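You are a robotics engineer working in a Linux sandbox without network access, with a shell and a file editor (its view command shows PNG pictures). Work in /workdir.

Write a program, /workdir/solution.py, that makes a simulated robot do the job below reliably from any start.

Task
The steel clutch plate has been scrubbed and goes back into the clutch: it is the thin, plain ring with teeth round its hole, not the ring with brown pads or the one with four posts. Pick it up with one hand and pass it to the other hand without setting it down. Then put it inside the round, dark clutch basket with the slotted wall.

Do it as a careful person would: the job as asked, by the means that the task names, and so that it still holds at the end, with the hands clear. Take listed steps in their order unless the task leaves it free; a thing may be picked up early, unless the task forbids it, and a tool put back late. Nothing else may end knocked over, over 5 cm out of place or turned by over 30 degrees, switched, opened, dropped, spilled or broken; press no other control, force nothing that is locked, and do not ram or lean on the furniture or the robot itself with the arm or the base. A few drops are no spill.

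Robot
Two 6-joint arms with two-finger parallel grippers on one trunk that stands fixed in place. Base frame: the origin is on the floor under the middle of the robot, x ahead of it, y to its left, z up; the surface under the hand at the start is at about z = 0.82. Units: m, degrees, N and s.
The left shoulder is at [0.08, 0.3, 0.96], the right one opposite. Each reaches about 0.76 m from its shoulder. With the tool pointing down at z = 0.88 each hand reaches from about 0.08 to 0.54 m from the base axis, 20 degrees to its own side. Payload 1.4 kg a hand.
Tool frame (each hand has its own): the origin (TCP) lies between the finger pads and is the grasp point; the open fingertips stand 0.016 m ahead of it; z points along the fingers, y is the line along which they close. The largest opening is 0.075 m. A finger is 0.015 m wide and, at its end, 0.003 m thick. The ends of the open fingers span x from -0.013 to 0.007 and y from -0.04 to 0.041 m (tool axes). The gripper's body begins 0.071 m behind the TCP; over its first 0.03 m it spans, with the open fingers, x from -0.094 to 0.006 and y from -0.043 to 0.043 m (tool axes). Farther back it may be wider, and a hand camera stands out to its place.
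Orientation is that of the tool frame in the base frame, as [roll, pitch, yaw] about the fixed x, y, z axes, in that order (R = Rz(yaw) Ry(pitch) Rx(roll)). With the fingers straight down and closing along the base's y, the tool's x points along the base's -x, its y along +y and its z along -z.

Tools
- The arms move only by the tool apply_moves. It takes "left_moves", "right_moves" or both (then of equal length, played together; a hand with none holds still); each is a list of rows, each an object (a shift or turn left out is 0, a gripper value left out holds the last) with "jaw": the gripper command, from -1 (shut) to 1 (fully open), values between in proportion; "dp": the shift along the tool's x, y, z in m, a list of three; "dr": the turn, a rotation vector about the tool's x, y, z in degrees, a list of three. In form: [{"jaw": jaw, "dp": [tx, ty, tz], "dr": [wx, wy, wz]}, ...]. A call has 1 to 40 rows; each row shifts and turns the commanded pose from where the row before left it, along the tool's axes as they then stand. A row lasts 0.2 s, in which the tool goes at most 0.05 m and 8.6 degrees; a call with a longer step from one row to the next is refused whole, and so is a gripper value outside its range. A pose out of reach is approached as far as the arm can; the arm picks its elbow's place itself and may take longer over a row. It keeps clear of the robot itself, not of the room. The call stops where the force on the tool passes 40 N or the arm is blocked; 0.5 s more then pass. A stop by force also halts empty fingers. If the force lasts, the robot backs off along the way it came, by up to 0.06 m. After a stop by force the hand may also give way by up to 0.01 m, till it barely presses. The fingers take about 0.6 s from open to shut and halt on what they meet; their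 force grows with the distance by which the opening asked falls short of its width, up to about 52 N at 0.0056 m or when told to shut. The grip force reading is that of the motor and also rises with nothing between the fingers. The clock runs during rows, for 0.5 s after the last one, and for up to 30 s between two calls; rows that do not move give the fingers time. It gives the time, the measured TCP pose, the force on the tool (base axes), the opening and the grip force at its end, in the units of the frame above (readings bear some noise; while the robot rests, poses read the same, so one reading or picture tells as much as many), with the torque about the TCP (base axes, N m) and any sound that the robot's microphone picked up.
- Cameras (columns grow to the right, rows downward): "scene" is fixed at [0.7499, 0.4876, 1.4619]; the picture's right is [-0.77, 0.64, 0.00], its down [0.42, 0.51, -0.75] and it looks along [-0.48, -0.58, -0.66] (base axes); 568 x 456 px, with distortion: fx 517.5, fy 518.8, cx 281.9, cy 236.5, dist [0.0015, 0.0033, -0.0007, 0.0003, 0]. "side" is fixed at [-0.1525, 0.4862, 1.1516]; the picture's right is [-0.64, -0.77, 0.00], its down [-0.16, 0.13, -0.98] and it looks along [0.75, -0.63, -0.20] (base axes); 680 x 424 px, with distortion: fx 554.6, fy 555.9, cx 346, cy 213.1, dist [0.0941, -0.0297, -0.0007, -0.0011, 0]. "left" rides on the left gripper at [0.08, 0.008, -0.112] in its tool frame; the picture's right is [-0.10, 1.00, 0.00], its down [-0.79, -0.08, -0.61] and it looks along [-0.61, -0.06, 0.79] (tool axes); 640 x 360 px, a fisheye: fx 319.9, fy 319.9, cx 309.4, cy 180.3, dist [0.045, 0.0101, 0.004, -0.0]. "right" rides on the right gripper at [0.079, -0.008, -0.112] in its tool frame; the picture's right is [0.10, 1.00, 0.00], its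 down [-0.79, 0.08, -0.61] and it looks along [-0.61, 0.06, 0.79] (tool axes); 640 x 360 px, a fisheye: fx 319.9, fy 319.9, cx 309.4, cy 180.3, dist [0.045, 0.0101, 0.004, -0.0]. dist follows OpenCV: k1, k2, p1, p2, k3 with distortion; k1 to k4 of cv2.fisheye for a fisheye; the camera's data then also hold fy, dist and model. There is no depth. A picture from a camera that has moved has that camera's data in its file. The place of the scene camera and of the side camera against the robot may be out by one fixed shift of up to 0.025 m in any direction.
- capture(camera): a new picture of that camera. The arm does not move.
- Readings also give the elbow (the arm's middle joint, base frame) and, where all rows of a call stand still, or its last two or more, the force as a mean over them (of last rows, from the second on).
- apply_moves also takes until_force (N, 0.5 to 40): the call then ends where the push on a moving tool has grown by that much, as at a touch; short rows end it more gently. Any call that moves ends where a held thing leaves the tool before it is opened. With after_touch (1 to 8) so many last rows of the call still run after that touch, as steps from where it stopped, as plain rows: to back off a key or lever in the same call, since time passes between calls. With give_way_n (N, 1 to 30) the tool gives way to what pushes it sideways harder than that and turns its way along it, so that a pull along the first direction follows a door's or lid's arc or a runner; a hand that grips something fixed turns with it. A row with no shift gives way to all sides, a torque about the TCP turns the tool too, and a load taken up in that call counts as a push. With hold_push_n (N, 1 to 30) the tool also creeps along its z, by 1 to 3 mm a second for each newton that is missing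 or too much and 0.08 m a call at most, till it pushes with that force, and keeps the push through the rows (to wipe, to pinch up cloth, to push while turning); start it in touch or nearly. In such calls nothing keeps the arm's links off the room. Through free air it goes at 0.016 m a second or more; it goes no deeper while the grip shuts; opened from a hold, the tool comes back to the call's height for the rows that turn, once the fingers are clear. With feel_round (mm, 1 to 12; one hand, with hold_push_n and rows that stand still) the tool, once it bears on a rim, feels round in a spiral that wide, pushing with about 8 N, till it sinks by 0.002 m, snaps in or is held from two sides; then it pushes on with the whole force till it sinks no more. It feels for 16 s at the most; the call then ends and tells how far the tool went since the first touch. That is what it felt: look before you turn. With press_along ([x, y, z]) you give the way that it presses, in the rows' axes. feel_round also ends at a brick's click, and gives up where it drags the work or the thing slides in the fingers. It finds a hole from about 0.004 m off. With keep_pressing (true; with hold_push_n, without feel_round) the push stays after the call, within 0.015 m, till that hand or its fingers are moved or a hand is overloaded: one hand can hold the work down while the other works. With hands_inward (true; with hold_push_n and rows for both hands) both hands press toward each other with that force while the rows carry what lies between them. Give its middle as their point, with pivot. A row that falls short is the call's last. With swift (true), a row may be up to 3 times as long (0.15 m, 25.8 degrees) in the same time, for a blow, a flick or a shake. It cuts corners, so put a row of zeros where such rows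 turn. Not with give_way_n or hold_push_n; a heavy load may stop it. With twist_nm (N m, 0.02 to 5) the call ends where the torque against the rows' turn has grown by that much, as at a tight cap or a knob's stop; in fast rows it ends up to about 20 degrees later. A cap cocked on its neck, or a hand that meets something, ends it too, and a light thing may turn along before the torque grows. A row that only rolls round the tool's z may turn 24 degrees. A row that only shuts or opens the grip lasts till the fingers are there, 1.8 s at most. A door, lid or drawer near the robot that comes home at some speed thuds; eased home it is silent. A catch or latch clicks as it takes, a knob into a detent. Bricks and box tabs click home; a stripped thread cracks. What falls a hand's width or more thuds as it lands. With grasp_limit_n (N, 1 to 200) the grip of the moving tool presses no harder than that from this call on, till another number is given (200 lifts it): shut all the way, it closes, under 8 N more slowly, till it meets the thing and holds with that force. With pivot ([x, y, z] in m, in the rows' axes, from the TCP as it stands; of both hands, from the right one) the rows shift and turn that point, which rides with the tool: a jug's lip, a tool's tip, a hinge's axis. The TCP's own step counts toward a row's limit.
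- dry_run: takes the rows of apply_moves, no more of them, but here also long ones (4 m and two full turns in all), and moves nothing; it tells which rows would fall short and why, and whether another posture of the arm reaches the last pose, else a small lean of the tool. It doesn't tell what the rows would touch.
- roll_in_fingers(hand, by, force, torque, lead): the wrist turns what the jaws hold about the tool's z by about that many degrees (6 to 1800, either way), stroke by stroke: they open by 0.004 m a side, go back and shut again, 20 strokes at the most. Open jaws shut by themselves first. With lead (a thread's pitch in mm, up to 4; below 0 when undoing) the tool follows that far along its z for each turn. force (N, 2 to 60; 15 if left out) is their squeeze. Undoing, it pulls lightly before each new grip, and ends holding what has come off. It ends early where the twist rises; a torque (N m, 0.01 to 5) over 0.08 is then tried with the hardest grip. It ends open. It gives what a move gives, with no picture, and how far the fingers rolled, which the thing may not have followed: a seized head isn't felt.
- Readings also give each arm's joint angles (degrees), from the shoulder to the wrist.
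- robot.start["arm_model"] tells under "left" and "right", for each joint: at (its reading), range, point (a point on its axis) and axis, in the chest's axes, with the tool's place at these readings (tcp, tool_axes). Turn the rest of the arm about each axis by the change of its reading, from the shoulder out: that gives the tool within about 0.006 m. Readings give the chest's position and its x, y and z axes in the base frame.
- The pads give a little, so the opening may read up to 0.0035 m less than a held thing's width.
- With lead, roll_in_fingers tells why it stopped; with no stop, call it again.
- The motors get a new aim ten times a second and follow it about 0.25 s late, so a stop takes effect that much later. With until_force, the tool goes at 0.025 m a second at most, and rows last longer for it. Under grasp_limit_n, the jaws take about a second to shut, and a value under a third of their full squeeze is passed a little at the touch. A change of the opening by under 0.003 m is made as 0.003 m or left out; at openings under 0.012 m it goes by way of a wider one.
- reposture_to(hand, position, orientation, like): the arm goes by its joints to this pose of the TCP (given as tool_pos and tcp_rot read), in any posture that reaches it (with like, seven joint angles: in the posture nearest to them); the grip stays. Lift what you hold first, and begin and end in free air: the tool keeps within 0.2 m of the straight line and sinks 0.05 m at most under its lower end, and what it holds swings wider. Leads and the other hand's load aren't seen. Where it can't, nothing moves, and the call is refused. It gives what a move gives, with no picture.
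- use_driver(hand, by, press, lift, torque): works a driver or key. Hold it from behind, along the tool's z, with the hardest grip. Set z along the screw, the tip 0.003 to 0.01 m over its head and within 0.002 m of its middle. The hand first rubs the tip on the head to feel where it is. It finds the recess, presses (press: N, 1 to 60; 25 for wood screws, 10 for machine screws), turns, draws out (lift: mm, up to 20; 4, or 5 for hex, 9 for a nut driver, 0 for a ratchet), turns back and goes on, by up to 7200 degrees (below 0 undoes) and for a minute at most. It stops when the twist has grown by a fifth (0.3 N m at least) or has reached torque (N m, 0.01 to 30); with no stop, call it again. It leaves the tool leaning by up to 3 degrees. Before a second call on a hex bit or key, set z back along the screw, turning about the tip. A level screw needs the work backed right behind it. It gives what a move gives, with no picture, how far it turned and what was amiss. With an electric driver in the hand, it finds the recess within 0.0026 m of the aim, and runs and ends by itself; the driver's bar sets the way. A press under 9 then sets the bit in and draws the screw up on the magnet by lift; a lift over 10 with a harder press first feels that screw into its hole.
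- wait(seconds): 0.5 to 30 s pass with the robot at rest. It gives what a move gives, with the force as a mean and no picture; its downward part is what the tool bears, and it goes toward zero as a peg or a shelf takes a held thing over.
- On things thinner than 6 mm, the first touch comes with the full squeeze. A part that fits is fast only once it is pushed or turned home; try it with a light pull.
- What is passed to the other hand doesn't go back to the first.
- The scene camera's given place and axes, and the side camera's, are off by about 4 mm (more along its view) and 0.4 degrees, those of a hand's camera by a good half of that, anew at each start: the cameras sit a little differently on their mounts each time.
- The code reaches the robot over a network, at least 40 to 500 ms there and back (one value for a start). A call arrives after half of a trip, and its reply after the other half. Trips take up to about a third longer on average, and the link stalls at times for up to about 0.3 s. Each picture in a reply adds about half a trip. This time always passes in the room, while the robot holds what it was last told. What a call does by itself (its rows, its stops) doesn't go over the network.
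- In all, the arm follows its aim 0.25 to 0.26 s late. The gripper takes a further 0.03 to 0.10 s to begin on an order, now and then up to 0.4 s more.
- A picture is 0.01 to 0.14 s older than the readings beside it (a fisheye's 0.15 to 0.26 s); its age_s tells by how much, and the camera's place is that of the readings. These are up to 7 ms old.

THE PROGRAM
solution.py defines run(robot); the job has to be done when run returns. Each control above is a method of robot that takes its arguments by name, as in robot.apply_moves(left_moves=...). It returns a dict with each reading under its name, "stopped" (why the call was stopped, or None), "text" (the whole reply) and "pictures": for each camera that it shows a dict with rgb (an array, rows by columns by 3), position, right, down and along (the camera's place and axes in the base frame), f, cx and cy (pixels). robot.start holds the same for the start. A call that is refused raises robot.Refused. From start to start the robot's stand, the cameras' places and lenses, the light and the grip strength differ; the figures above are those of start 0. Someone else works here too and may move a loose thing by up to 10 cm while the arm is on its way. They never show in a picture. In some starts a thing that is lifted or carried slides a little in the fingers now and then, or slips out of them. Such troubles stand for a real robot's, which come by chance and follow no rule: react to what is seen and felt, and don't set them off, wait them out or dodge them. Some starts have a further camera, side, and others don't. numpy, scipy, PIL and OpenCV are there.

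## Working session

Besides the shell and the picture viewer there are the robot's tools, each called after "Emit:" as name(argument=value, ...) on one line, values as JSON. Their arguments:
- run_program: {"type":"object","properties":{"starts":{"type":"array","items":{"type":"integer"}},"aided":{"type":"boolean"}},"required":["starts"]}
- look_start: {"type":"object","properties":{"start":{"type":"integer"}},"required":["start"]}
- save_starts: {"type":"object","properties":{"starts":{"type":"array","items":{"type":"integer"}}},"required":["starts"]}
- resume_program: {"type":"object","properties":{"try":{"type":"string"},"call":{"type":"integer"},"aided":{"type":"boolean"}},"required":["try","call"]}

Start 0 reads:
time_s: 0.0
left_tool_pos: [0.3996, 0.3032, 0.8857]
left_tcp_rot: [179.6, 0.6, 179.9]
left_contact_force: [-0.3, 0.1, -0.6]
left_moment: [0.06, 0.01, 0.0]
left_width: 0.075
left_finger_force: 0.0
left_joint angles: [-0.3, 26.6, 0.0, 93.1, 59.6, 90.4, -0.4]
left_elbow: [0.198, 0.3008, 1.196]
right_tool_pos: [0.394, -0.3032, 0.8845]
right_tcp_rot: [-179.6, -0.6, -180.0]
right_contact_force: [-0.2, -1.1, -0.6]
right_moment: [0.02, -0.01, 0.0]
right_width: 0.075
right_finger_force: 0.0
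right_joint angles: [-0.2, 26.8, 0.0, 93.4, 60.4, 90.5, -0.3]
right_elbow: [0.1989, -0.3009, 1.196]
chest position: [-0.0, 0.0001, 0.9599]
chest axes: [[1.0, 0.0, 0.0], [0.0, 1.0, 0.0], [0.0, 0.0, 1.0]]
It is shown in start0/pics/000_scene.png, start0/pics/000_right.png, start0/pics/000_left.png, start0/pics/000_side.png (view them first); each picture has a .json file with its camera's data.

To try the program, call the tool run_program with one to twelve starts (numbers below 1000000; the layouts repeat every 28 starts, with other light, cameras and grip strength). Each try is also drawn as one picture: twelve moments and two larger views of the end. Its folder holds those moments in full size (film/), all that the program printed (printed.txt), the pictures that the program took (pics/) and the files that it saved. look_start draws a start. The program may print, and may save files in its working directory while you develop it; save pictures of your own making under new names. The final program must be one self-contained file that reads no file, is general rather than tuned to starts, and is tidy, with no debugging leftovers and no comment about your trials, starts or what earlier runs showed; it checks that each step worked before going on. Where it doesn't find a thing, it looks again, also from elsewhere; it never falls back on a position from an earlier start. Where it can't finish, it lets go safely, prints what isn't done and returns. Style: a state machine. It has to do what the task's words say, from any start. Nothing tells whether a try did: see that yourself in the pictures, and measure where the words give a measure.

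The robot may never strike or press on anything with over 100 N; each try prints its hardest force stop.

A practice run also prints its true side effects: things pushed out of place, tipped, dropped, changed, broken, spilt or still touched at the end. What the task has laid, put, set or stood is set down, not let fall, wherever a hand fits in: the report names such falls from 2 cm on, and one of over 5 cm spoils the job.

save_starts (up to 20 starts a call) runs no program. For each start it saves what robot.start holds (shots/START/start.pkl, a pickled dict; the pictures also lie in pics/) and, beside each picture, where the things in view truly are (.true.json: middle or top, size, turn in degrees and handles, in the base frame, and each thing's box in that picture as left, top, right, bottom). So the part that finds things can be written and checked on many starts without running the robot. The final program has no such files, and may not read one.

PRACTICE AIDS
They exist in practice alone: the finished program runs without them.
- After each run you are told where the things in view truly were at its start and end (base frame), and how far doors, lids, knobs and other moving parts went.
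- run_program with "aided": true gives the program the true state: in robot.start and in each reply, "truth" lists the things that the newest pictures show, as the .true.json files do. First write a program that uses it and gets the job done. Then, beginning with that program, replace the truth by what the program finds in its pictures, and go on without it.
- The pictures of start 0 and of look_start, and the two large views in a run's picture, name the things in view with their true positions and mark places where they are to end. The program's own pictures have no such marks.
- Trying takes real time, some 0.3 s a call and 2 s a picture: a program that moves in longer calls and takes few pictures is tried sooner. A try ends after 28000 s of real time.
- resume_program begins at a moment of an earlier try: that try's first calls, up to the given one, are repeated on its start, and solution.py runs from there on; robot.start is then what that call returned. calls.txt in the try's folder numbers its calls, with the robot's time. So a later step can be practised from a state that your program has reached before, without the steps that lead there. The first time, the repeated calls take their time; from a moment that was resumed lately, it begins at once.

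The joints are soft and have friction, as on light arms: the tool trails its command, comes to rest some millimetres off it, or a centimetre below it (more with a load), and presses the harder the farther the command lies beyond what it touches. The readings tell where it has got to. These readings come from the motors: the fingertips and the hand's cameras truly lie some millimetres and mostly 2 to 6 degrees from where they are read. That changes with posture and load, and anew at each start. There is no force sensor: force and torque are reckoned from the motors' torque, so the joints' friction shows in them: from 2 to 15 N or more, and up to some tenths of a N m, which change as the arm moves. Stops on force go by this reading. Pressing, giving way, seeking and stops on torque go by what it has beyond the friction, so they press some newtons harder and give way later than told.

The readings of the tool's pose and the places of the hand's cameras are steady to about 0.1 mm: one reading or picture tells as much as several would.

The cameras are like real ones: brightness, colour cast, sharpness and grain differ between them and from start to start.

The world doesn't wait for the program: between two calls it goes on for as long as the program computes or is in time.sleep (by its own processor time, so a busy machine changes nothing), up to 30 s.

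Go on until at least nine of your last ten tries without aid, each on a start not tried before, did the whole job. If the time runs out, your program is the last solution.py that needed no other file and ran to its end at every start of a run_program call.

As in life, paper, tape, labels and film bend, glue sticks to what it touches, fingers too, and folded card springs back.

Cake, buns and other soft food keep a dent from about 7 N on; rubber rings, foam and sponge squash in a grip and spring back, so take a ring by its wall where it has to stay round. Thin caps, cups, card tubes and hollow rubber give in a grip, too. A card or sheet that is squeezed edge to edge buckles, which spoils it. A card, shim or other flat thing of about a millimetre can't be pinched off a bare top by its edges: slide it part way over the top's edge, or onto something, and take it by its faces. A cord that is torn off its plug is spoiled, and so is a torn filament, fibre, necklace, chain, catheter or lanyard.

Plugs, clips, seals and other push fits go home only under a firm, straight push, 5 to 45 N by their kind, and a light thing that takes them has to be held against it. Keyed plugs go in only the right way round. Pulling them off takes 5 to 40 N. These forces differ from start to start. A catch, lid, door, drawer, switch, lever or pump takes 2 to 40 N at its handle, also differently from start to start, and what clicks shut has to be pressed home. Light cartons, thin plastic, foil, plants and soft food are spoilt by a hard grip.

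```bash
cd /workdir; ls -laR . | head -50; cat start0/pics/*.json; nproc; python3 -V; pip list 2>/dev/null | head -50
```

```text
.:
total 16
drwxr-xr-x  4 agent agent 4096 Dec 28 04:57 .
drwxr-xr-x 22 root  root  4096 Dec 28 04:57 ..
drwxr-xr-x  2 agent agent 4096 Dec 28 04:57 pics
drwxr-xr-x  3 agent agent 4096 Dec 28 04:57 start0

./pics:
total 8
drwxr-xr-x 2 agent agent 4096 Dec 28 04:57 .
drwxr-xr-x 4 agent agent 4096 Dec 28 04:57 ..

./start0:
total 12
drwxr-xr-x 3 agent agent 4096 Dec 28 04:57 .
drwxr-xr-x 4 agent agent 4096 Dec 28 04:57 ..
drwxr-xr-x 2 agent agent 4096 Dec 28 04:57 pics

./start0/pics:
total 1300
drwxr-xr-x 2 agent agent   4096 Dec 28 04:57 .
drwxr-xr-x 3 agent agent   4096 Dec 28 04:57 ..
-rw-r--r-- 1 agent agent    269 Jan  1  1970 000_left.json
-rw-r--r-- 1 agent agent 269829 Jan  1  1970 000_left.png
-rw-r--r-- 1 agent agent    271 Jan  1  1970 000_right.json
-rw-r--r-- 1 agent agent 271242 Jan  1  1970 000_right.png
-rw-r--r-- 1 agent agent    276 Jan  1  1970 000_scene.json
-rw-r--r-- 1 agent agent 367396 Jan  1  1970 000_scene.png
-rw-r--r-- 1 agent agent    277 Jan  1  1970 000_side.json
-rw-r--r-- 1 agent agent 389536 Jan  1  1970 000_side.png
{"position": [0.3192, 0.3098, 0.9968], "right": [0.098, 0.9952, 0.0065], "down": [0.7797, -0.0807, 0.6209], "along": [0.6184, -0.0558, -0.7838], "f": 319.9, "cx": 309.4, "cy": 180.3, "fy": 319.9, "dist": [0.045, 0.0101, 0.004, -0.0], "model": "fisheye", "age_s": 0.209}{"position": [0.3152, -0.3109, 0.9972], "right": [-0.0986, 0.9951, -0.0078], "down": [0.7934, 0.0833, 0.6031], "along": [0.6007, 0.0533, -0.7976], "f": 319.9, "cx": 309.4, "cy": 180.3, "fy": 319.9, "dist": [0.045, 0.0101, 0.004, -0.0], "model": "fisheye", "age_s": 0.177}{"position": [0.7499, 0.4876, 1.4619], "right": [-0.7714, 0.6364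, 0.0], "down": [0.4174, 0.5059, -0.7549], "along": [-0.4804, -0.5823, -0.6559], "f": 517.5, "cx": 281.9, "cy": 236.5, "fy": 518.8, "dist": [0.0015, 0.0033, -0.0007, 0.0003, 0], "model": "radial", "age_s": 0.024}{"position": [-0.1525, 0.4862, 1.1516], "right": [-0.6406, -0.7679, 0.0], "down": [-0.1559, 0.13, -0.9792], "along": [0.7519, -0.6272, -0.203], "f": 554.6, "cx": 346.0, "cy": 213.1, "fy": 555.9, "dist": [0.0941, -0.0297, -0.0007, -0.0011, 0], "model": "radial", "age_s": 0.047}2
Python 3.13.15
```

View /workdir/start0/pics/000_scene.png

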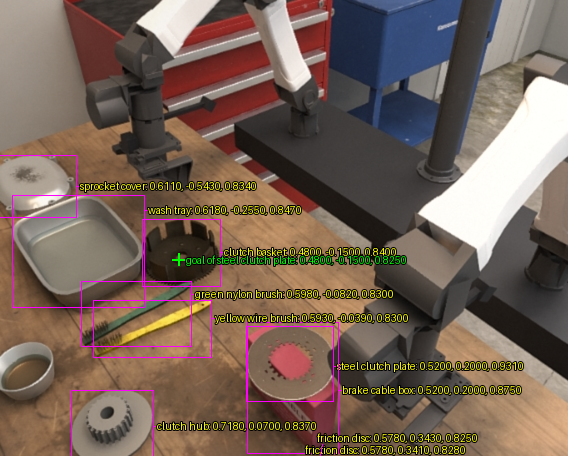

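View /workdir/start0/pics/000_right.png

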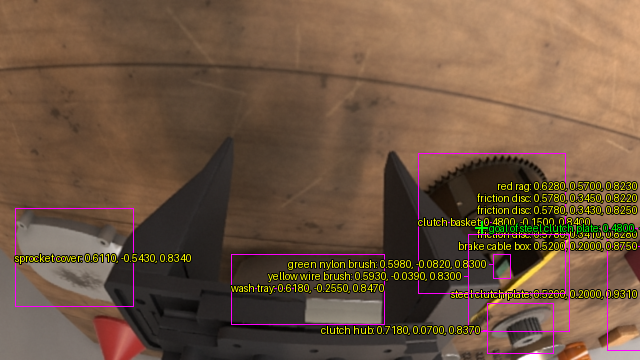

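View /workdir/start0/pics/000_left.png

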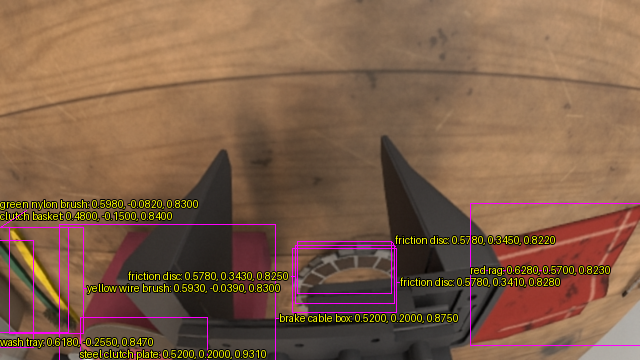

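View /workdir/start0/pics/000_side.png

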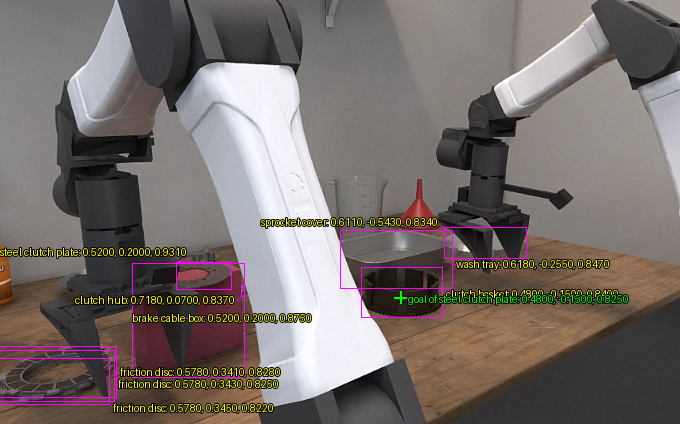

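Emit:
save_starts(starts=[0,1,2,3,4,5,6,7,8,9,10,11,12,13,14,15,16,17,18,19])

```text
shots/0: start.pkl, pics/000_scene.true.json, pics/000_right.true.json, pics/000_left.true.json, pics/000_side.true.json
shots/1: start.pkl, pics/000_scene.true.json, pics/000_right.true.json, pics/000_left.true.json, pics/000_side.true.json
shots/2: start.pkl, pics/000_scene.true.json, pics/000_right.true.json, pics/000_left.true.json, pics/000_side.true.json
shots/3: start.pkl, pics/000_scene.true.json, pics/000_right.true.json, pics/000_left.true.json, pics/000_side.true.json
shots/4: start.pkl, pics/000_scene.true.json, pics/000_right.true.json, pics/000_left.true.json, pics/000_side.true.json
shots/5: start.pkl, pics/000_scene.true.json, pics/000_right.true.json, pics/000_left.true.json, pics/000_side.true.json
shots/6: start.pkl, pics/000_scene.true.json, pics/000_right.true.json, pics/000_left.true.json, pics/000_side.true.json
shots/7: start.pkl, pics/000_scene.true.json, pics/000_right.true.json, pics/000_left.true.json, pics/000_side.true.json
shots/8: start.pkl, pics/000_scene.true.json, pics/000_right.true.json, pics/000_left.true.json, pics/000_side.true.json
shots/9: start.pkl, pics/000_scene.true.json, pics/000_right.true.json, pics/000_left.true.json, pics/000_side.true.json
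shots/10: start.pkl, pics/000_scene.true.json, pics/000_right.true.json, pics/000_left.true.json, pics/000_side.true.json
shots/11: start.pkl, pics/000_scene.true.json, pics/000_right.true.json, pics/000_left.true.json, pics/000_side.true.json
shots/12: start.pkl, pics/000_scene.true.json, pics/000_right.true.json, pics/000_left.true.json, pics/000_side.true.json
shots/13: start.pkl, pics/000_scene.true.json, pics/000_right.true.json, pics/000_left.true.json, pics/000_side.true.json
shots/14: start.pkl, pics/000_scene.true.json, pics/000_right.true.json, pics/000_left.true.json, pics/000_side.true.json
shots/15: start.pkl, pics/000_scene.true.json, pics/000_right.true.json, pics/000_left.true.json, pics/000_side.true.json
shots/16: start.pkl, pics/000_scene.true.json, pics/000_right.true.json, pics/000_left.true.json, pics/000_side.true.json
shots/17: start.pkl, pics/000_scene.true.json, pics/000_right.true.json, pics/000_left.true.json, pics/000_side.true.json
shots/18: start.pkl, pics/000_scene.true.json, pics/000_right.true.json, pics/000_left.true.json, pics/000_side.true.json
shots/19: start.pkl, pics/000_scene.true.json, pics/000_right.true.json, pics/000_left.true.json, pics/000_side.true.json
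```

Emit:
save_starts(starts=[20,21,22,23,24,25,26,27])

```text
shots/20: start.pkl, pics/000_scene.true.json, pics/000_right.true.json, pics/000_left.true.json, pics/000_side.true.json
shots/21: start.pkl, pics/000_scene.true.json, pics/000_right.true.json, pics/000_left.true.json, pics/000_side.true.json
shots/22: start.pkl, pics/000_scene.true.json, pics/000_right.true.json, pics/000_left.true.json, pics/000_side.true.json
shots/23: start.pkl, pics/000_scene.true.json, pics/000_right.true.json, pics/000_left.true.json, pics/000_side.true.json
shots/24: start.pkl, pics/000_scene.true.json, pics/000_right.true.json, pics/000_left.true.json, pics/000_side.true.json
shots/25: start.pkl, pics/000_scene.true.json, pics/000_right.true.json, pics/000_left.true.json, pics/000_side.true.json
shots/26: start.pkl, pics/000_scene.true.json, pics/000_right.true.json, pics/000_left.true.json, pics/000_side.true.json
shots/27: start.pkl, pics/000_scene.true.json, pics/000_right.true.json, pics/000_left.true.json, pics/000_side.true.json
```

```bash
cd /workdir; ls shots/0 shots/0/pics; cat shots/0/pics/000_scene.true.json; python3 -c "
import pickle,pprint
d=pickle.load(open('shots/0/start.pkl','rb'))
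for k,v in d.items():
    if k=='pictures':
        for c,p in v.items(): print(c,{a:(b if a!='rgb' else b.shape) for a,b in p.items()})
    else: print(k,repr(v))
"; python3 -c "import cv2,scipy,numpy;print(cv2.__version__,scipy.__version__,numpy.__version__)"; python3 -c "import matplotlib"
```

```text
shots/0:
pics
start.pkl

shots/0/pics:
000_left.json
000_left.png
000_left.true.json
000_right.json
000_right.png
000_right.true.json
000_scene.json
000_scene.png
000_scene.true.json
000_side.json
000_side.png
000_side.true.json
{"time_s": 0.0, "things": [{"name": "steel clutch plate", "centre": [0.52, 0.2, 0.931], "size": [0.108, 0.108, 0.002], "yaw": 0.0, "tilt": 0, "foot_top_z": [0.93, 0.932], "box": [246, 326, 333, 401]}, {"name": "clutch basket", "top": [0.48, -0.15, 0.825], "size": [0.124, 0.124], "yaw": 0.0}, {"name": "brake cable box", "centre": [0.52, 0.2, 0.875], "size": [0.13, 0.04, 0.11], "yaw": 90.0, "tilt": 0, "foot_top_z": [0.82, 0.93], "box": [247, 322, 338, 453]}, {"name": "clutch basket", "centre": [0.48, -0.15, 0.84], "size": [0.134, 0.134, 0.04], "yaw": 0.0, "tilt": 0, "foot_top_z": [0.82, 0.86], "box": [142, 219, 220, 286]}, {"name": "friction disc", "centre": [0.578, 0.341, 0.828], "size": [0.122, 0.122, 0.003], "yaw": 26.0, "tilt": 0, "foot_top_z": [0.826, 0.83], "box": [305, 469, 349, 473]}, {"name": "friction disc", "centre": [0.578, 0.343, 0.825], "size": [0.122, 0.122, 0.003], "yaw": 13.0, "tilt": 0, "foot_top_z": [0.823, 0.826], "box": [317, 470, 327, 473]}, {"name": "friction disc", "centre": [0.578, 0.345, 0.822], "size": [0.122, 0.122, 0.003], "yaw": 0.0, "tilt": 0, "foot_top_z": [0.82, 0.823]}, {"name": "wash tray", "centre": [0.618, -0.255, 0.847], "size": [0.238, 0.168, 0.055], "yaw": 90.0, "tilt": 0, "foot_top_z": [0.82, 0.875], "box":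 [12, 195, 144, 307]}, {"name": "green nylon brush", "centre": [0.598, -0.082, 0.83], "size": [0.19, 0.016, 0.022], "yaw": 0.0, "tilt": 174, "foot_top_z": [0.818, 0.843], "box": [81, 281, 191, 346]}, {"name": "sprocket cover", "centre": [0.611, -0.543, 0.834], "size": [0.223, 0.153, 0.028], "yaw": 88.0, "tilt": 0, "foot_top_z": [0.82, 0.848], "box": [-13, 155, 76, 217]}, {"name": "yellow wire brush", "centre": [0.593, -0.039, 0.83], "size": [0.19, 0.016, 0.022], "yaw": -8.0, "tilt": 174, "foot_top_z": [0.818, 0.843], "box": [93, 300, 211, 357]}, {"name": "red rag", "centre": [0.628, 0.57, 0.823], "corners": [[0.721, 0.704, 0.821], [0.498, 0.673, 0.821], [0.532, 0.436, 0.821], [0.75, 0.47, 0.821]], "top_z": 0.839, "own_corners": [[0.532, 0.436, 0.821], [0.75, 0.47, 0.821], [0.721, 0.704, 0.821], [0.498, 0.673, 0.821]], "lies_open": 0.99}, {"name": "clutch hub", "centre": [0.718, 0.07, 0.837], "size": [0.104, 0.104, 0.034], "yaw": 0.0, "tilt": 0, "foot_top_z": [0.82, 0.854], "box": [71, 390, 153, 466]}]}stopped None
text 'time_s: 0.0\nleft_tool_pos: [0.3996, 0.3032, 0.8857]\nleft_tcp_rot: [179.6, 0.6, 179.9]\nleft_contact_force: [-0.3, 0.1, -0.6]\nleft_moment: [0.06, 0.01, 0.0]\nleft_width: 0.075\nleft_finger_force: 0.0\nleft_joint angles: [-0.3, 26.6, 0.0, 93.1, 59.6, 90.4, -0.4]\nleft_elbow: [0.198, 0.3008, 1.196]\nright_tool_pos: [0.394, -0.3032, 0.8845]\nright_tcp_rot: [-179.6, -0.6, -180.0]\nright_contact_force: [-0.2, -1.1, -0.6]\nright_moment: [0.02, -0.01, 0.0]\nright_width: 0.075\nright_finger_force: 0.0\nright_joint angles: [-0.2, 26.8, 0.0, 93.4, 60.4, 90.5, -0.3]\nright_elbow: [0.1989, -0.3009, 1.196]\nchest position: [-0.0, 0.0001, 0.9599]\nchest axes: [[1.0, 0.0, 0.0], [0.0, 1.0, 0.0], [0.0, 0.0, 1.0]]'
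time_s 0.0
left_tool_pos [0.3996, 0.3032, 0.8857]
left_tcp_rot [179.6, 0.6, 179.9]
left_contact_force [-0.3, 0.1, -0.6]
left_moment [0.06, 0.01, 0.0]
left_width 0.075
left_finger_force 0.0
left_joint angles [-0.3, 26.6, 0.0, 93.1, 59.6, 90.4, -0.4]
left_elbow [0.198, 0.3008, 1.196]
right_tool_pos [0.394, -0.3032, 0.8845]
right_tcp_rot [-179.6, -0.6, -180.0]
right_contact_force [-0.2, -1.1, -0.6]
right_moment [0.02, -0.01, 0.0]
right_width 0.075
right_finger_force 0.0
right_joint angles [-0.2, 26.8, 0.0, 93.4, 60.4, 90.5, -0.3]
right_elbow [0.1989, -0.3009, 1.196]
chest position [-0.0, 0.0001, 0.9599]
chest axes [[1.0, 0.0, 0.0], [0.0, 1.0, 0.0], [0.0, 0.0, 1.0]]
scene {'position': array([0.7499, 0.4876, 1.4619]), 'right': array([-0.7714,  0.6364,  0.    ]), 'down': array([ 0.4174,  0.5059, -0.7549]), 'along': array([-0.4804, -0.5823, -0.6559]), 'f': 517.5, 'cx': 281.9, 'cy': 236.5, 'fy': 518.8, 'dist': array([ 0.0015,  0.0033, -0.0007,  0.0003,  0.    ]), 'model': 'radial', 'age_s': 0.024, 'rgb': (456, 568, 3)}
right {'position': array([ 0.3152, -0.3109,  0.9972]), 'right': array([-0.0986,  0.9951, -0.0078]), 'down': array([0.7934, 0.0833, 0.6031]), 'along': array([ 0.6007,  0.0533, -0.7976]), 'f': 319.9, 'cx': 309.4, 'cy': 180.3, 'fy': 319.9, 'dist': array([ 0.045 ,  0.0101,  0.004 , -0.    ]), 'model': 'fisheye', 'age_s': 0.177, 'rgb': (360, 640, 3)}
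left {'position': array([0.3192, 0.3098, 0.9968]), 'right': array([0.098 , 0.9952, 0.0065]), 'down': array([ 0.7797, -0.0807,  0.6209]), 'along': array([ 0.6184, -0.0558, -0.7838]), 'f': 319.9, 'cx': 309.4, 'cy': 180.3, 'fy': 319.9, 'dist': array([ 0.045 ,  0.0101,  0.004 , -0.    ]), 'model': 'fisheye', 'age_s': 0.209, 'rgb': (360, 640, 3)}
side {'position': array([-0.1525,  0.4862,  1.1516]), 'right': array([-0.6406, -0.7679,  0.    ]), 'down': array([-0.1559,  0.13  , -0.9792]), 'along': array([ 0.7519, -0.6272, -0.203 ]), 'f': 554.6, 'cx': 346.0, 'cy': 213.1, 'fy': 555.9, 'dist': array([ 0.0941, -0.0297, -0.0007, -0.0011,  0.    ]), 'model': 'radial', 'age_s': 0.047, 'rgb': (424, 680, 3)}
arm_model {'left': {'at': [-0.3, 26.65, 0.0, 93.08, 59.65, 90.38, -0.36], 'range': [[-148.0, 173.0], [-88.0, 118.0], [0.0, 0.0], [2.0, 175.0], [-88.0, 88.0], [2.0, 178.0], [-118.0, 118.0]], 'point': [[0.06, 0.3, -0.0409], [0.08, 0.3001, 0.0], [0.08, 0.3001, 0.0], [0.1984, 0.3007, 0.236], [0.4409, 0.302, 0.1666], [0.4812, 0.3022, 0.093], [0.4421, 0.3022, 0.0573]], 'axis': [[0.0, 0.0, -1.0], [-0.0052, 1.0, 0.0], [0.0, 0.0, 0.0], [-0.0052, 1.0, 0.0], [-0.0052, 1.0, 0.0], [0.9999, 0.0052, 0.0108], [-0.0108, -0.0066, 0.9999]], 'slides': [False, False, False, False, False, False, False], 'tcp': [0.3995, 0.3031, -0.0742], 'tool_axes': [[-0.9999, 0.001, -0.0108], [0.0009, 1.0, 0.0067], [0.0108, 0.0066, -0.9999]]}, 'right': {'at': [-0.24, 26.77, 0.0, 93.45, 60.43, 90.45, -0.28], 'range': [[-148.0, 173.0], [-88.0, 118.0], [0.0, 0.0], [2.0, 175.0], [-88.0, 88.0], [2.0, 178.0], [-118.0, 118.0]], 'point': [[0.06, -0.3, -0.0409], [0.08, -0.3001, 0.0], [0.08, -0.3001, 0.0], [0.1989, -0.3006, 0.2357], [0.4408, -0.3016, 0.1643], [0.4795, -0.3018, 0.0898], [0.4396, -0.3019, 0.055]], 'axis': [[0.0, 0.0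, 1.0], [0.0043, 1.0, 0.0], [0.0, 0.0, 0.0], [0.0043, 1.0, 0.0], [0.0043, 1.0, 0.0], [-0.9999, 0.0043, 0.0112], [-0.0113, -0.0078, -0.9999]], 'slides': [False, False, False, False, False, False, False], 'tcp': [0.3941, -0.303, -0.0755], 'tool_axes': [[-0.9999, -0.0007, 0.0113], [-0.0008, 1.0, -0.0078], [-0.0113, -0.0078, -0.9999]]}}
4.12.0 1.16.1 2.3.5Traceback (most recent call last):
  File "<string>", line 1, in <module>
    import matplotlib
ModuleNotFoundError: No module named 'matplotlib'
```

```bash
cd /workdir; cat > summ.py <<'E'
import pickle,json,glob,sys
import numpy as np, cv2
for s in range(28):
    d=pickle.load(open(f'shots/{s}/start.pkl','rb'))
    th={}
    for f in glob.glob(f'shots/{s}/pics/*.true.json'):
        for t in json.load(open(f))['things']:
            if 'centre' in t: th[t['name']]=t
    p=th['steel clutch plate'];b=th['clutch basket']
    sup=[t for t in th.values() if t is not p and np.hypot(t['centre'][0]-p['centre'][0],t['centre'][1]-p['centre'][1])<0.06]
    print(s,'P',p['centre'],p['size'],p['tilt'],'B',b['centre'],b['size'],[(t['name'],t['centre'],t.get('size'),t.get('yaw')) for t in sup], list(d['pictures']), d['pictures']['scene']['position'],d['pictures']['scene']['rgb'].shape, d['pictures']['scene']['f'],d['left_tool_pos'],d['right_tool_pos'],d['chest position'])
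ims=[]
for s in range(28):
    d=pickle.load(open(f'shots/{s}/start.pkl','rb'))
    im=cv2.resize(d['pictures']['scene']['rgb'][...,::-1],(480,380)); im=im.copy()
    cv2.putText(im,str(s),(5,25),0,0.9,(0,255,0),2)
    ims.append(im)
for k in range(0,28,12):
    x=ims[k:k+12]; x+= [np.zeros_like(ims[0])]*(12-len(x))
    cv2.imwrite(f'/tmp/m{k}.png',np.vstack([np.hstack(x[i:i+4]) for i in (0,4,8)]))
E
python3 summ.py
```

```text
0 P [0.52, 0.2, 0.931] [0.108, 0.108, 0.002] 0 B [0.48, -0.15, 0.84] [0.134, 0.134, 0.04] [('brake cable box', [0.52, 0.2, 0.875], [0.13, 0.04, 0.11], 90.0)] ['scene', 'right', 'left', 'side'] [0.7499 0.4876 1.4619] (456, 568, 3) 517.5 [0.3996, 0.3032, 0.8857] [0.394, -0.3032, 0.8845] [-0.0, 0.0001, 0.9599]
1 P [0.57, 0.2, 0.931] [0.108, 0.108, 0.002] 0 B [0.53, -0.15, 0.84] [0.134, 0.134, 0.04] [('brake cable box', [0.57, 0.2, 0.875], [0.13, 0.04, 0.11], 90.0)] ['scene', 'right', 'left', 'side'] [ 0.2423 -0.4436  1.5797] (456, 568, 3) 447.1 [0.3988, 0.2995, 0.8845] [0.3967, -0.3012, 0.8842] [-0.0001, 0.0002, 0.9602]
2 P [0.52, 0.25, 0.931] [0.108, 0.108, 0.002] 0 B [0.48, -0.1, 0.84] [0.134, 0.134, 0.04] [('brake cable box', [0.52, 0.25, 0.875], [0.13, 0.04, 0.11], 90.0)] ['scene', 'right', 'left', 'side'] [ 0.7972 -0.4926  1.4636] (456, 568, 3) 591.5 [0.3942, 0.2977, 0.8923] [0.3951, -0.3, 0.8841] [0.0, -0.0, 0.9598]
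3 P [0.52, 0.2, 0.931] [0.108, 0.108, 0.002] 0 B [0.48, -0.15, 0.84] [0.134, 0.134, 0.04] [('brake cable box', [0.52, 0.2, 0.875], [0.13, 0.04, 0.11], 90.0)] ['scene', 'right', 'left', 'side'] [-0.1721  0.7447  1.5779] (456, 568, 3) 623.8 [0.3973, 0.3012, 0.8852] [0.3976, -0.3012, 0.8846] [0.0002, -0.0001, 0.9601]
4 P [0.57, 0.2, 0.931] [0.108, 0.108, 0.002] 0 B [0.53, -0.15, 0.84] [0.134, 0.134, 0.04] [('brake cable box', [0.57, 0.2, 0.875], [0.13, 0.04, 0.11], 90.0)] ['scene', 'right', 'left', 'side'] [ 0.6508 -0.3895  1.6235] (456, 568, 3) 566.9 [0.3991, 0.2984, 0.8845] [0.3967, -0.303, 0.8845] [-0.0001, -0.0, 0.9599]
5 P [0.52, 0.25, 0.931] [0.108, 0.108, 0.002] 0 B [0.48, -0.1, 0.84] [0.134, 0.134, 0.04] [('brake cable box', [0.52, 0.25, 0.875], [0.13, 0.04, 0.11], 90.0)] ['scene', 'right', 'left', 'side'] [0.7212 0.5729 1.4326] (456, 568, 3) 518.6 [0.3027, 0.3026, 0.891] [0.3983, -0.3007, 0.8846] [0.0001, 0.0001, 0.96]
6 P [0.52, 0.2, 0.931] [0.108, 0.108, 0.002] 0 B [0.48, -0.15, 0.84] [0.134, 0.134, 0.04] [('brake cable box', [0.52, 0.2, 0.875], [0.13, 0.04, 0.11], 90.0)] ['scene', 'right', 'left', 'side'] [-0.2172  0.6459  1.6424] (456, 568, 3) 623.8 [0.3975, 0.299, 0.8848] [0.3993, -0.2998, 0.8844] [0.0, -0.0001, 0.9599]
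7 P [0.57, 0.2, 0.931] [0.108, 0.108, 0.002] 0 B [0.53, -0.15, 0.84] [0.134, 0.134, 0.04] [('brake cable box', [0.57, 0.2, 0.875], [0.13, 0.04, 0.11], 90.0)] ['scene', 'right', 'left', 'side'] [ 0.6652 -0.6079  1.3992] (456, 568, 3) 560.5 [0.3972, 0.2989, 0.8856] [0.3978, -0.3007, 0.8849] [-0.0001, -0.0003, 0.9598]
8 P [0.52, 0.25, 0.931] [0.108, 0.108, 0.002] 0 B [0.48, -0.1, 0.84] [0.134, 0.134, 0.04] [('brake cable box', [0.52, 0.25, 0.875], [0.13, 0.04, 0.11], 90.0)] ['scene', 'right', 'left', 'side'] [0.2999 0.4644 1.6257] (456, 568, 3) 588.3 [0.3065, 0.3001, 0.8849] [0.3979, -0.2974, 0.8844] [0.0001, 0.0001, 0.9602]
9 P [0.52, 0.2, 0.931] [0.108, 0.108, 0.002] 0 B [0.48, -0.15, 0.84] [0.134, 0.134, 0.04] [('brake cable box', [0.52, 0.2, 0.875], [0.13, 0.04, 0.11], 90.0)] ['scene', 'right', 'left', 'side'] [0.4541 0.5053 1.5615] (456, 568, 3) 519.3 [0.397, 0.3036, 0.8851] [0.3978, -0.2995, 0.8845] [-0.0001, 0.0001, 0.9599]
10 P [0.57, 0.2, 0.931] [0.108, 0.108, 0.002] 0 B [0.53, -0.15, 0.84] [0.134, 0.134, 0.04] [('brake cable box', [0.57, 0.2, 0.875], [0.13, 0.04, 0.11], 90.0)] ['scene', 'right', 'left', 'side'] [0.6471 0.5857 1.4377] (456, 568, 3) 528.8 [0.3966, 0.2993, 0.8844] [0.3978, -0.3032, 0.884] [-0.0001, 0.0, 0.96]
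11 P [0.52, 0.25, 0.931] [0.108, 0.108, 0.002] 0 B [0.48, -0.1, 0.84] [0.134, 0.134, 0.04] [('brake cable box', [0.52, 0.25, 0.875], [0.13, 0.04, 0.11], 90.0)] ['scene', 'right', 'left', 'side'] [0.6867 0.5793 1.4483] (456, 568, 3) 511.2 [0.3079, 0.2978, 0.8846] [0.3961, -0.3027, 0.8843] [-0.0001, 0.0, 0.96]
12 P [0.52, 0.2, 0.931] [0.108, 0.108, 0.002] 0 B [0.48, -0.15, 0.84] [0.134, 0.134, 0.04] [('brake cable box', [0.52, 0.2, 0.875], [0.13, 0.04, 0.11], 90.0)] ['scene', 'right', 'left', 'side'] [0.4956 0.4221 1.6172] (456, 568, 3) 488.4 [0.4005, 0.299, 0.8864] [0.3942, -0.2993, 0.8842] [0.0, -0.0001, 0.9601]
13 P [0.57, 0.2, 0.931] [0.108, 0.108, 0.002] 0 B [0.53, -0.15, 0.84] [0.134, 0.134, 0.04] [('brake cable box', [0.57, 0.2, 0.875], [0.13, 0.04, 0.11], 90.0)] ['scene', 'right', 'left', 'side'] [0.7832 0.8135 1.6743] (456, 568, 3) 623.8 [0.3941, 0.2994, 0.8886] [0.3966, -0.3026, 0.8844] [-0.0002, -0.0, 0.9599]
14 P [0.52, 0.25, 0.931] [0.108, 0.108, 0.002] 0 B [0.48, -0.1, 0.84] [0.134, 0.134, 0.04] [('brake cable box', [0.52, 0.25, 0.875], [0.13, 0.04, 0.11], 90.0)] ['scene', 'right', 'left', 'side'] [0.4416 0.6245 1.4749] (456, 568, 3) 537.7 [0.3062, 0.2985, 0.8852] [0.3994, -0.3009, 0.8846] [0.0001, -0.0002, 0.9599]
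15 P [0.52, 0.2, 0.931] [0.108, 0.108, 0.002] 0 B [0.48, -0.15, 0.84] [0.134, 0.134, 0.04] [('brake cable box', [0.52, 0.2, 0.875], [0.13, 0.04, 0.11], 90.0)] ['scene', 'right', 'left', 'side'] [0.7465 0.5486 1.3842] (456, 568, 3) 547.7 [0.3976, 0.3005, 0.886] [0.3972, -0.3028, 0.8846] [0.0001, 0.0, 0.96]
16 P [0.57, 0.2, 0.931] [0.108, 0.108, 0.002] 0 B [0.53, -0.15, 0.84] [0.134, 0.134, 0.04] [('brake cable box', [0.57, 0.2, 0.875], [0.13, 0.04, 0.11], 90.0)] ['scene', 'right', 'left', 'side'] [0.6082 0.579  1.4673] (456, 568, 3) 525.6 [0.3971, 0.3031, 0.8855] [0.3986, -0.2992, 0.8845] [0.0001, 0.0001, 0.96]
17 P [0.52, 0.25, 0.931] [0.108, 0.108, 0.002] 0 B [0.48, -0.1, 0.84] [0.134, 0.134, 0.04] [('brake cable box', [0.52, 0.25, 0.875], [0.13, 0.04, 0.11], 90.0)] ['scene', 'right', 'left', 'side'] [0.5466 0.5286 1.5643] (456, 568, 3) 483.5 [0.3061, 0.2984, 0.8848] [0.397, -0.3025, 0.8843] [-0.0001, -0.0001, 0.9599]
18 P [0.52, 0.2, 0.931] [0.108, 0.108, 0.002] 0 B [0.48, -0.15, 0.84] [0.134, 0.134, 0.04] [('brake cable box', [0.52, 0.2, 0.875], [0.13, 0.04, 0.11], 90.0)] ['scene', 'right', 'left', 'side'] [ 0.6743 -0.3493  1.6144] (456, 568, 3) 584.0 [0.3974, 0.301, 0.8855] [0.3965, -0.3028, 0.8846] [0.0, 0.0002, 0.96]
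19 P [0.57, 0.2, 0.931] [0.108, 0.108, 0.002] 0 B [0.53, -0.15, 0.84] [0.134, 0.134, 0.04] [('brake cable box', [0.57, 0.2, 0.875], [0.13, 0.04, 0.11], 90.0)] ['scene', 'right', 'left', 'side'] [0.7287 0.536  1.4581] (456, 568, 3) 520.4 [0.3975, 0.2991, 0.886] [0.398, -0.3028, 0.8847] [-0.0, -0.0002, 0.9599]
20 P [0.52, 0.25, 0.931] [0.108, 0.108, 0.002] 0 B [0.48, -0.1, 0.84] [0.134, 0.134, 0.04] [('brake cable box', [0.52, 0.25, 0.875], [0.13, 0.04, 0.11], 90.0)] ['scene', 'right', 'left', 'side'] [0.2142 0.7258 1.8536] (456, 568, 3) 623.8 [0.307, 0.3024, 0.8855] [0.3975, -0.3007, 0.8844] [0.0001, -0.0, 0.9601]
21 P [0.52, 0.2, 0.931] [0.108, 0.108, 0.002] 0 B [0.48, -0.15, 0.84] [0.134, 0.134, 0.04] [('brake cable box', [0.52, 0.2, 0.875], [0.13, 0.04, 0.11], 90.0)] ['scene', 'right', 'left', 'side'] [ 0.1152 -0.3853  1.5854] (456, 568, 3) 623.8 [0.3993, 0.3005, 0.8844] [0.3957, -0.3032, 0.8844] [0.0002, -0.0, 0.9599]
22 P [0.57, 0.2, 0.931] [0.108, 0.108, 0.002] 0 B [0.53, -0.15, 0.84] [0.134, 0.134, 0.04] [('brake cable box', [0.57, 0.2, 0.875], [0.13, 0.04, 0.11], 90.0)] ['scene', 'right', 'left', 'side'] [ 0.8323 -0.8189  1.6452] (456, 568, 3) 623.8 [0.3979, 0.2994, 0.8854] [0.3973, -0.3025, 0.8845] [0.0001, 0.0, 0.96]
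23 P [0.52, 0.25, 0.931] [0.108, 0.108, 0.002] 0 B [0.48, -0.1, 0.84] [0.134, 0.134, 0.04] [('brake cable box', [0.52, 0.25, 0.875], [0.13, 0.04, 0.11], 90.0)] ['scene', 'right', 'left', 'side'] [0.6157 0.7004 1.8692] (456, 568, 3) 623.8 [0.3059, 0.3002, 0.8848] [0.3976, -0.2993, 0.8846] [-0.0001, -0.0, 0.96]
24 P [0.52, 0.2, 0.931] [0.108, 0.108, 0.002] 0 B [0.48, -0.15, 0.84] [0.134, 0.134, 0.04] [('brake cable box', [0.52, 0.2, 0.875], [0.13, 0.04, 0.11], 90.0)] ['scene', 'right', 'left', 'side'] [-0.3143  0.6449  1.5364] (456, 568, 3) 623.8 [0.3969, 0.3019, 0.885] [0.399, -0.2988, 0.8862] [-0.0, 0.0002, 0.96]
25 P [0.57, 0.2, 0.931] [0.108, 0.108, 0.002] 0 B [0.53, -0.15, 0.84] [0.134, 0.134, 0.04] [('brake cable box', [0.57, 0.2, 0.875], [0.13, 0.04, 0.11], 90.0)] ['scene', 'right', 'left', 'side'] [0.6705 0.5337 1.4956] (456, 568, 3) 511.9 [0.3955, 0.3032, 0.8892] [0.3987, -0.3031, 0.8845] [-0.0002, -0.0, 0.9599]
26 P [0.52, 0.25, 0.931] [0.108, 0.108, 0.002] 0 B [0.48, -0.1, 0.84] [0.134, 0.134, 0.04] [('brake cable box', [0.52, 0.25, 0.875], [0.13, 0.04, 0.11], 90.0)] ['scene', 'right', 'left', 'side'] [ 0.2129 -0.4188  1.635 ] (456, 568, 3) 451.1 [0.3046, 0.2994, 0.8838] [0.3976, -0.3001, 0.8841] [0.0001, -0.0001, 0.9601]
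27 P [0.52, 0.25, 0.931] [0.108, 0.108, 0.002] 0 B [0.48, -0.1, 0.84] [0.134, 0.134, 0.04] [('brake cable box', [0.52, 0.25, 0.875], [0.13, 0.04, 0.11], 90.0)] ['scene', 'right', 'left', 'side'] [0.6286 0.7229 1.8476] (456, 568, 3) 623.8 [0.3062, 0.2996, 0.8846] [0.3965, -0.3032, 0.8842] [-0.0001, -0.0002, 0.9599]
```

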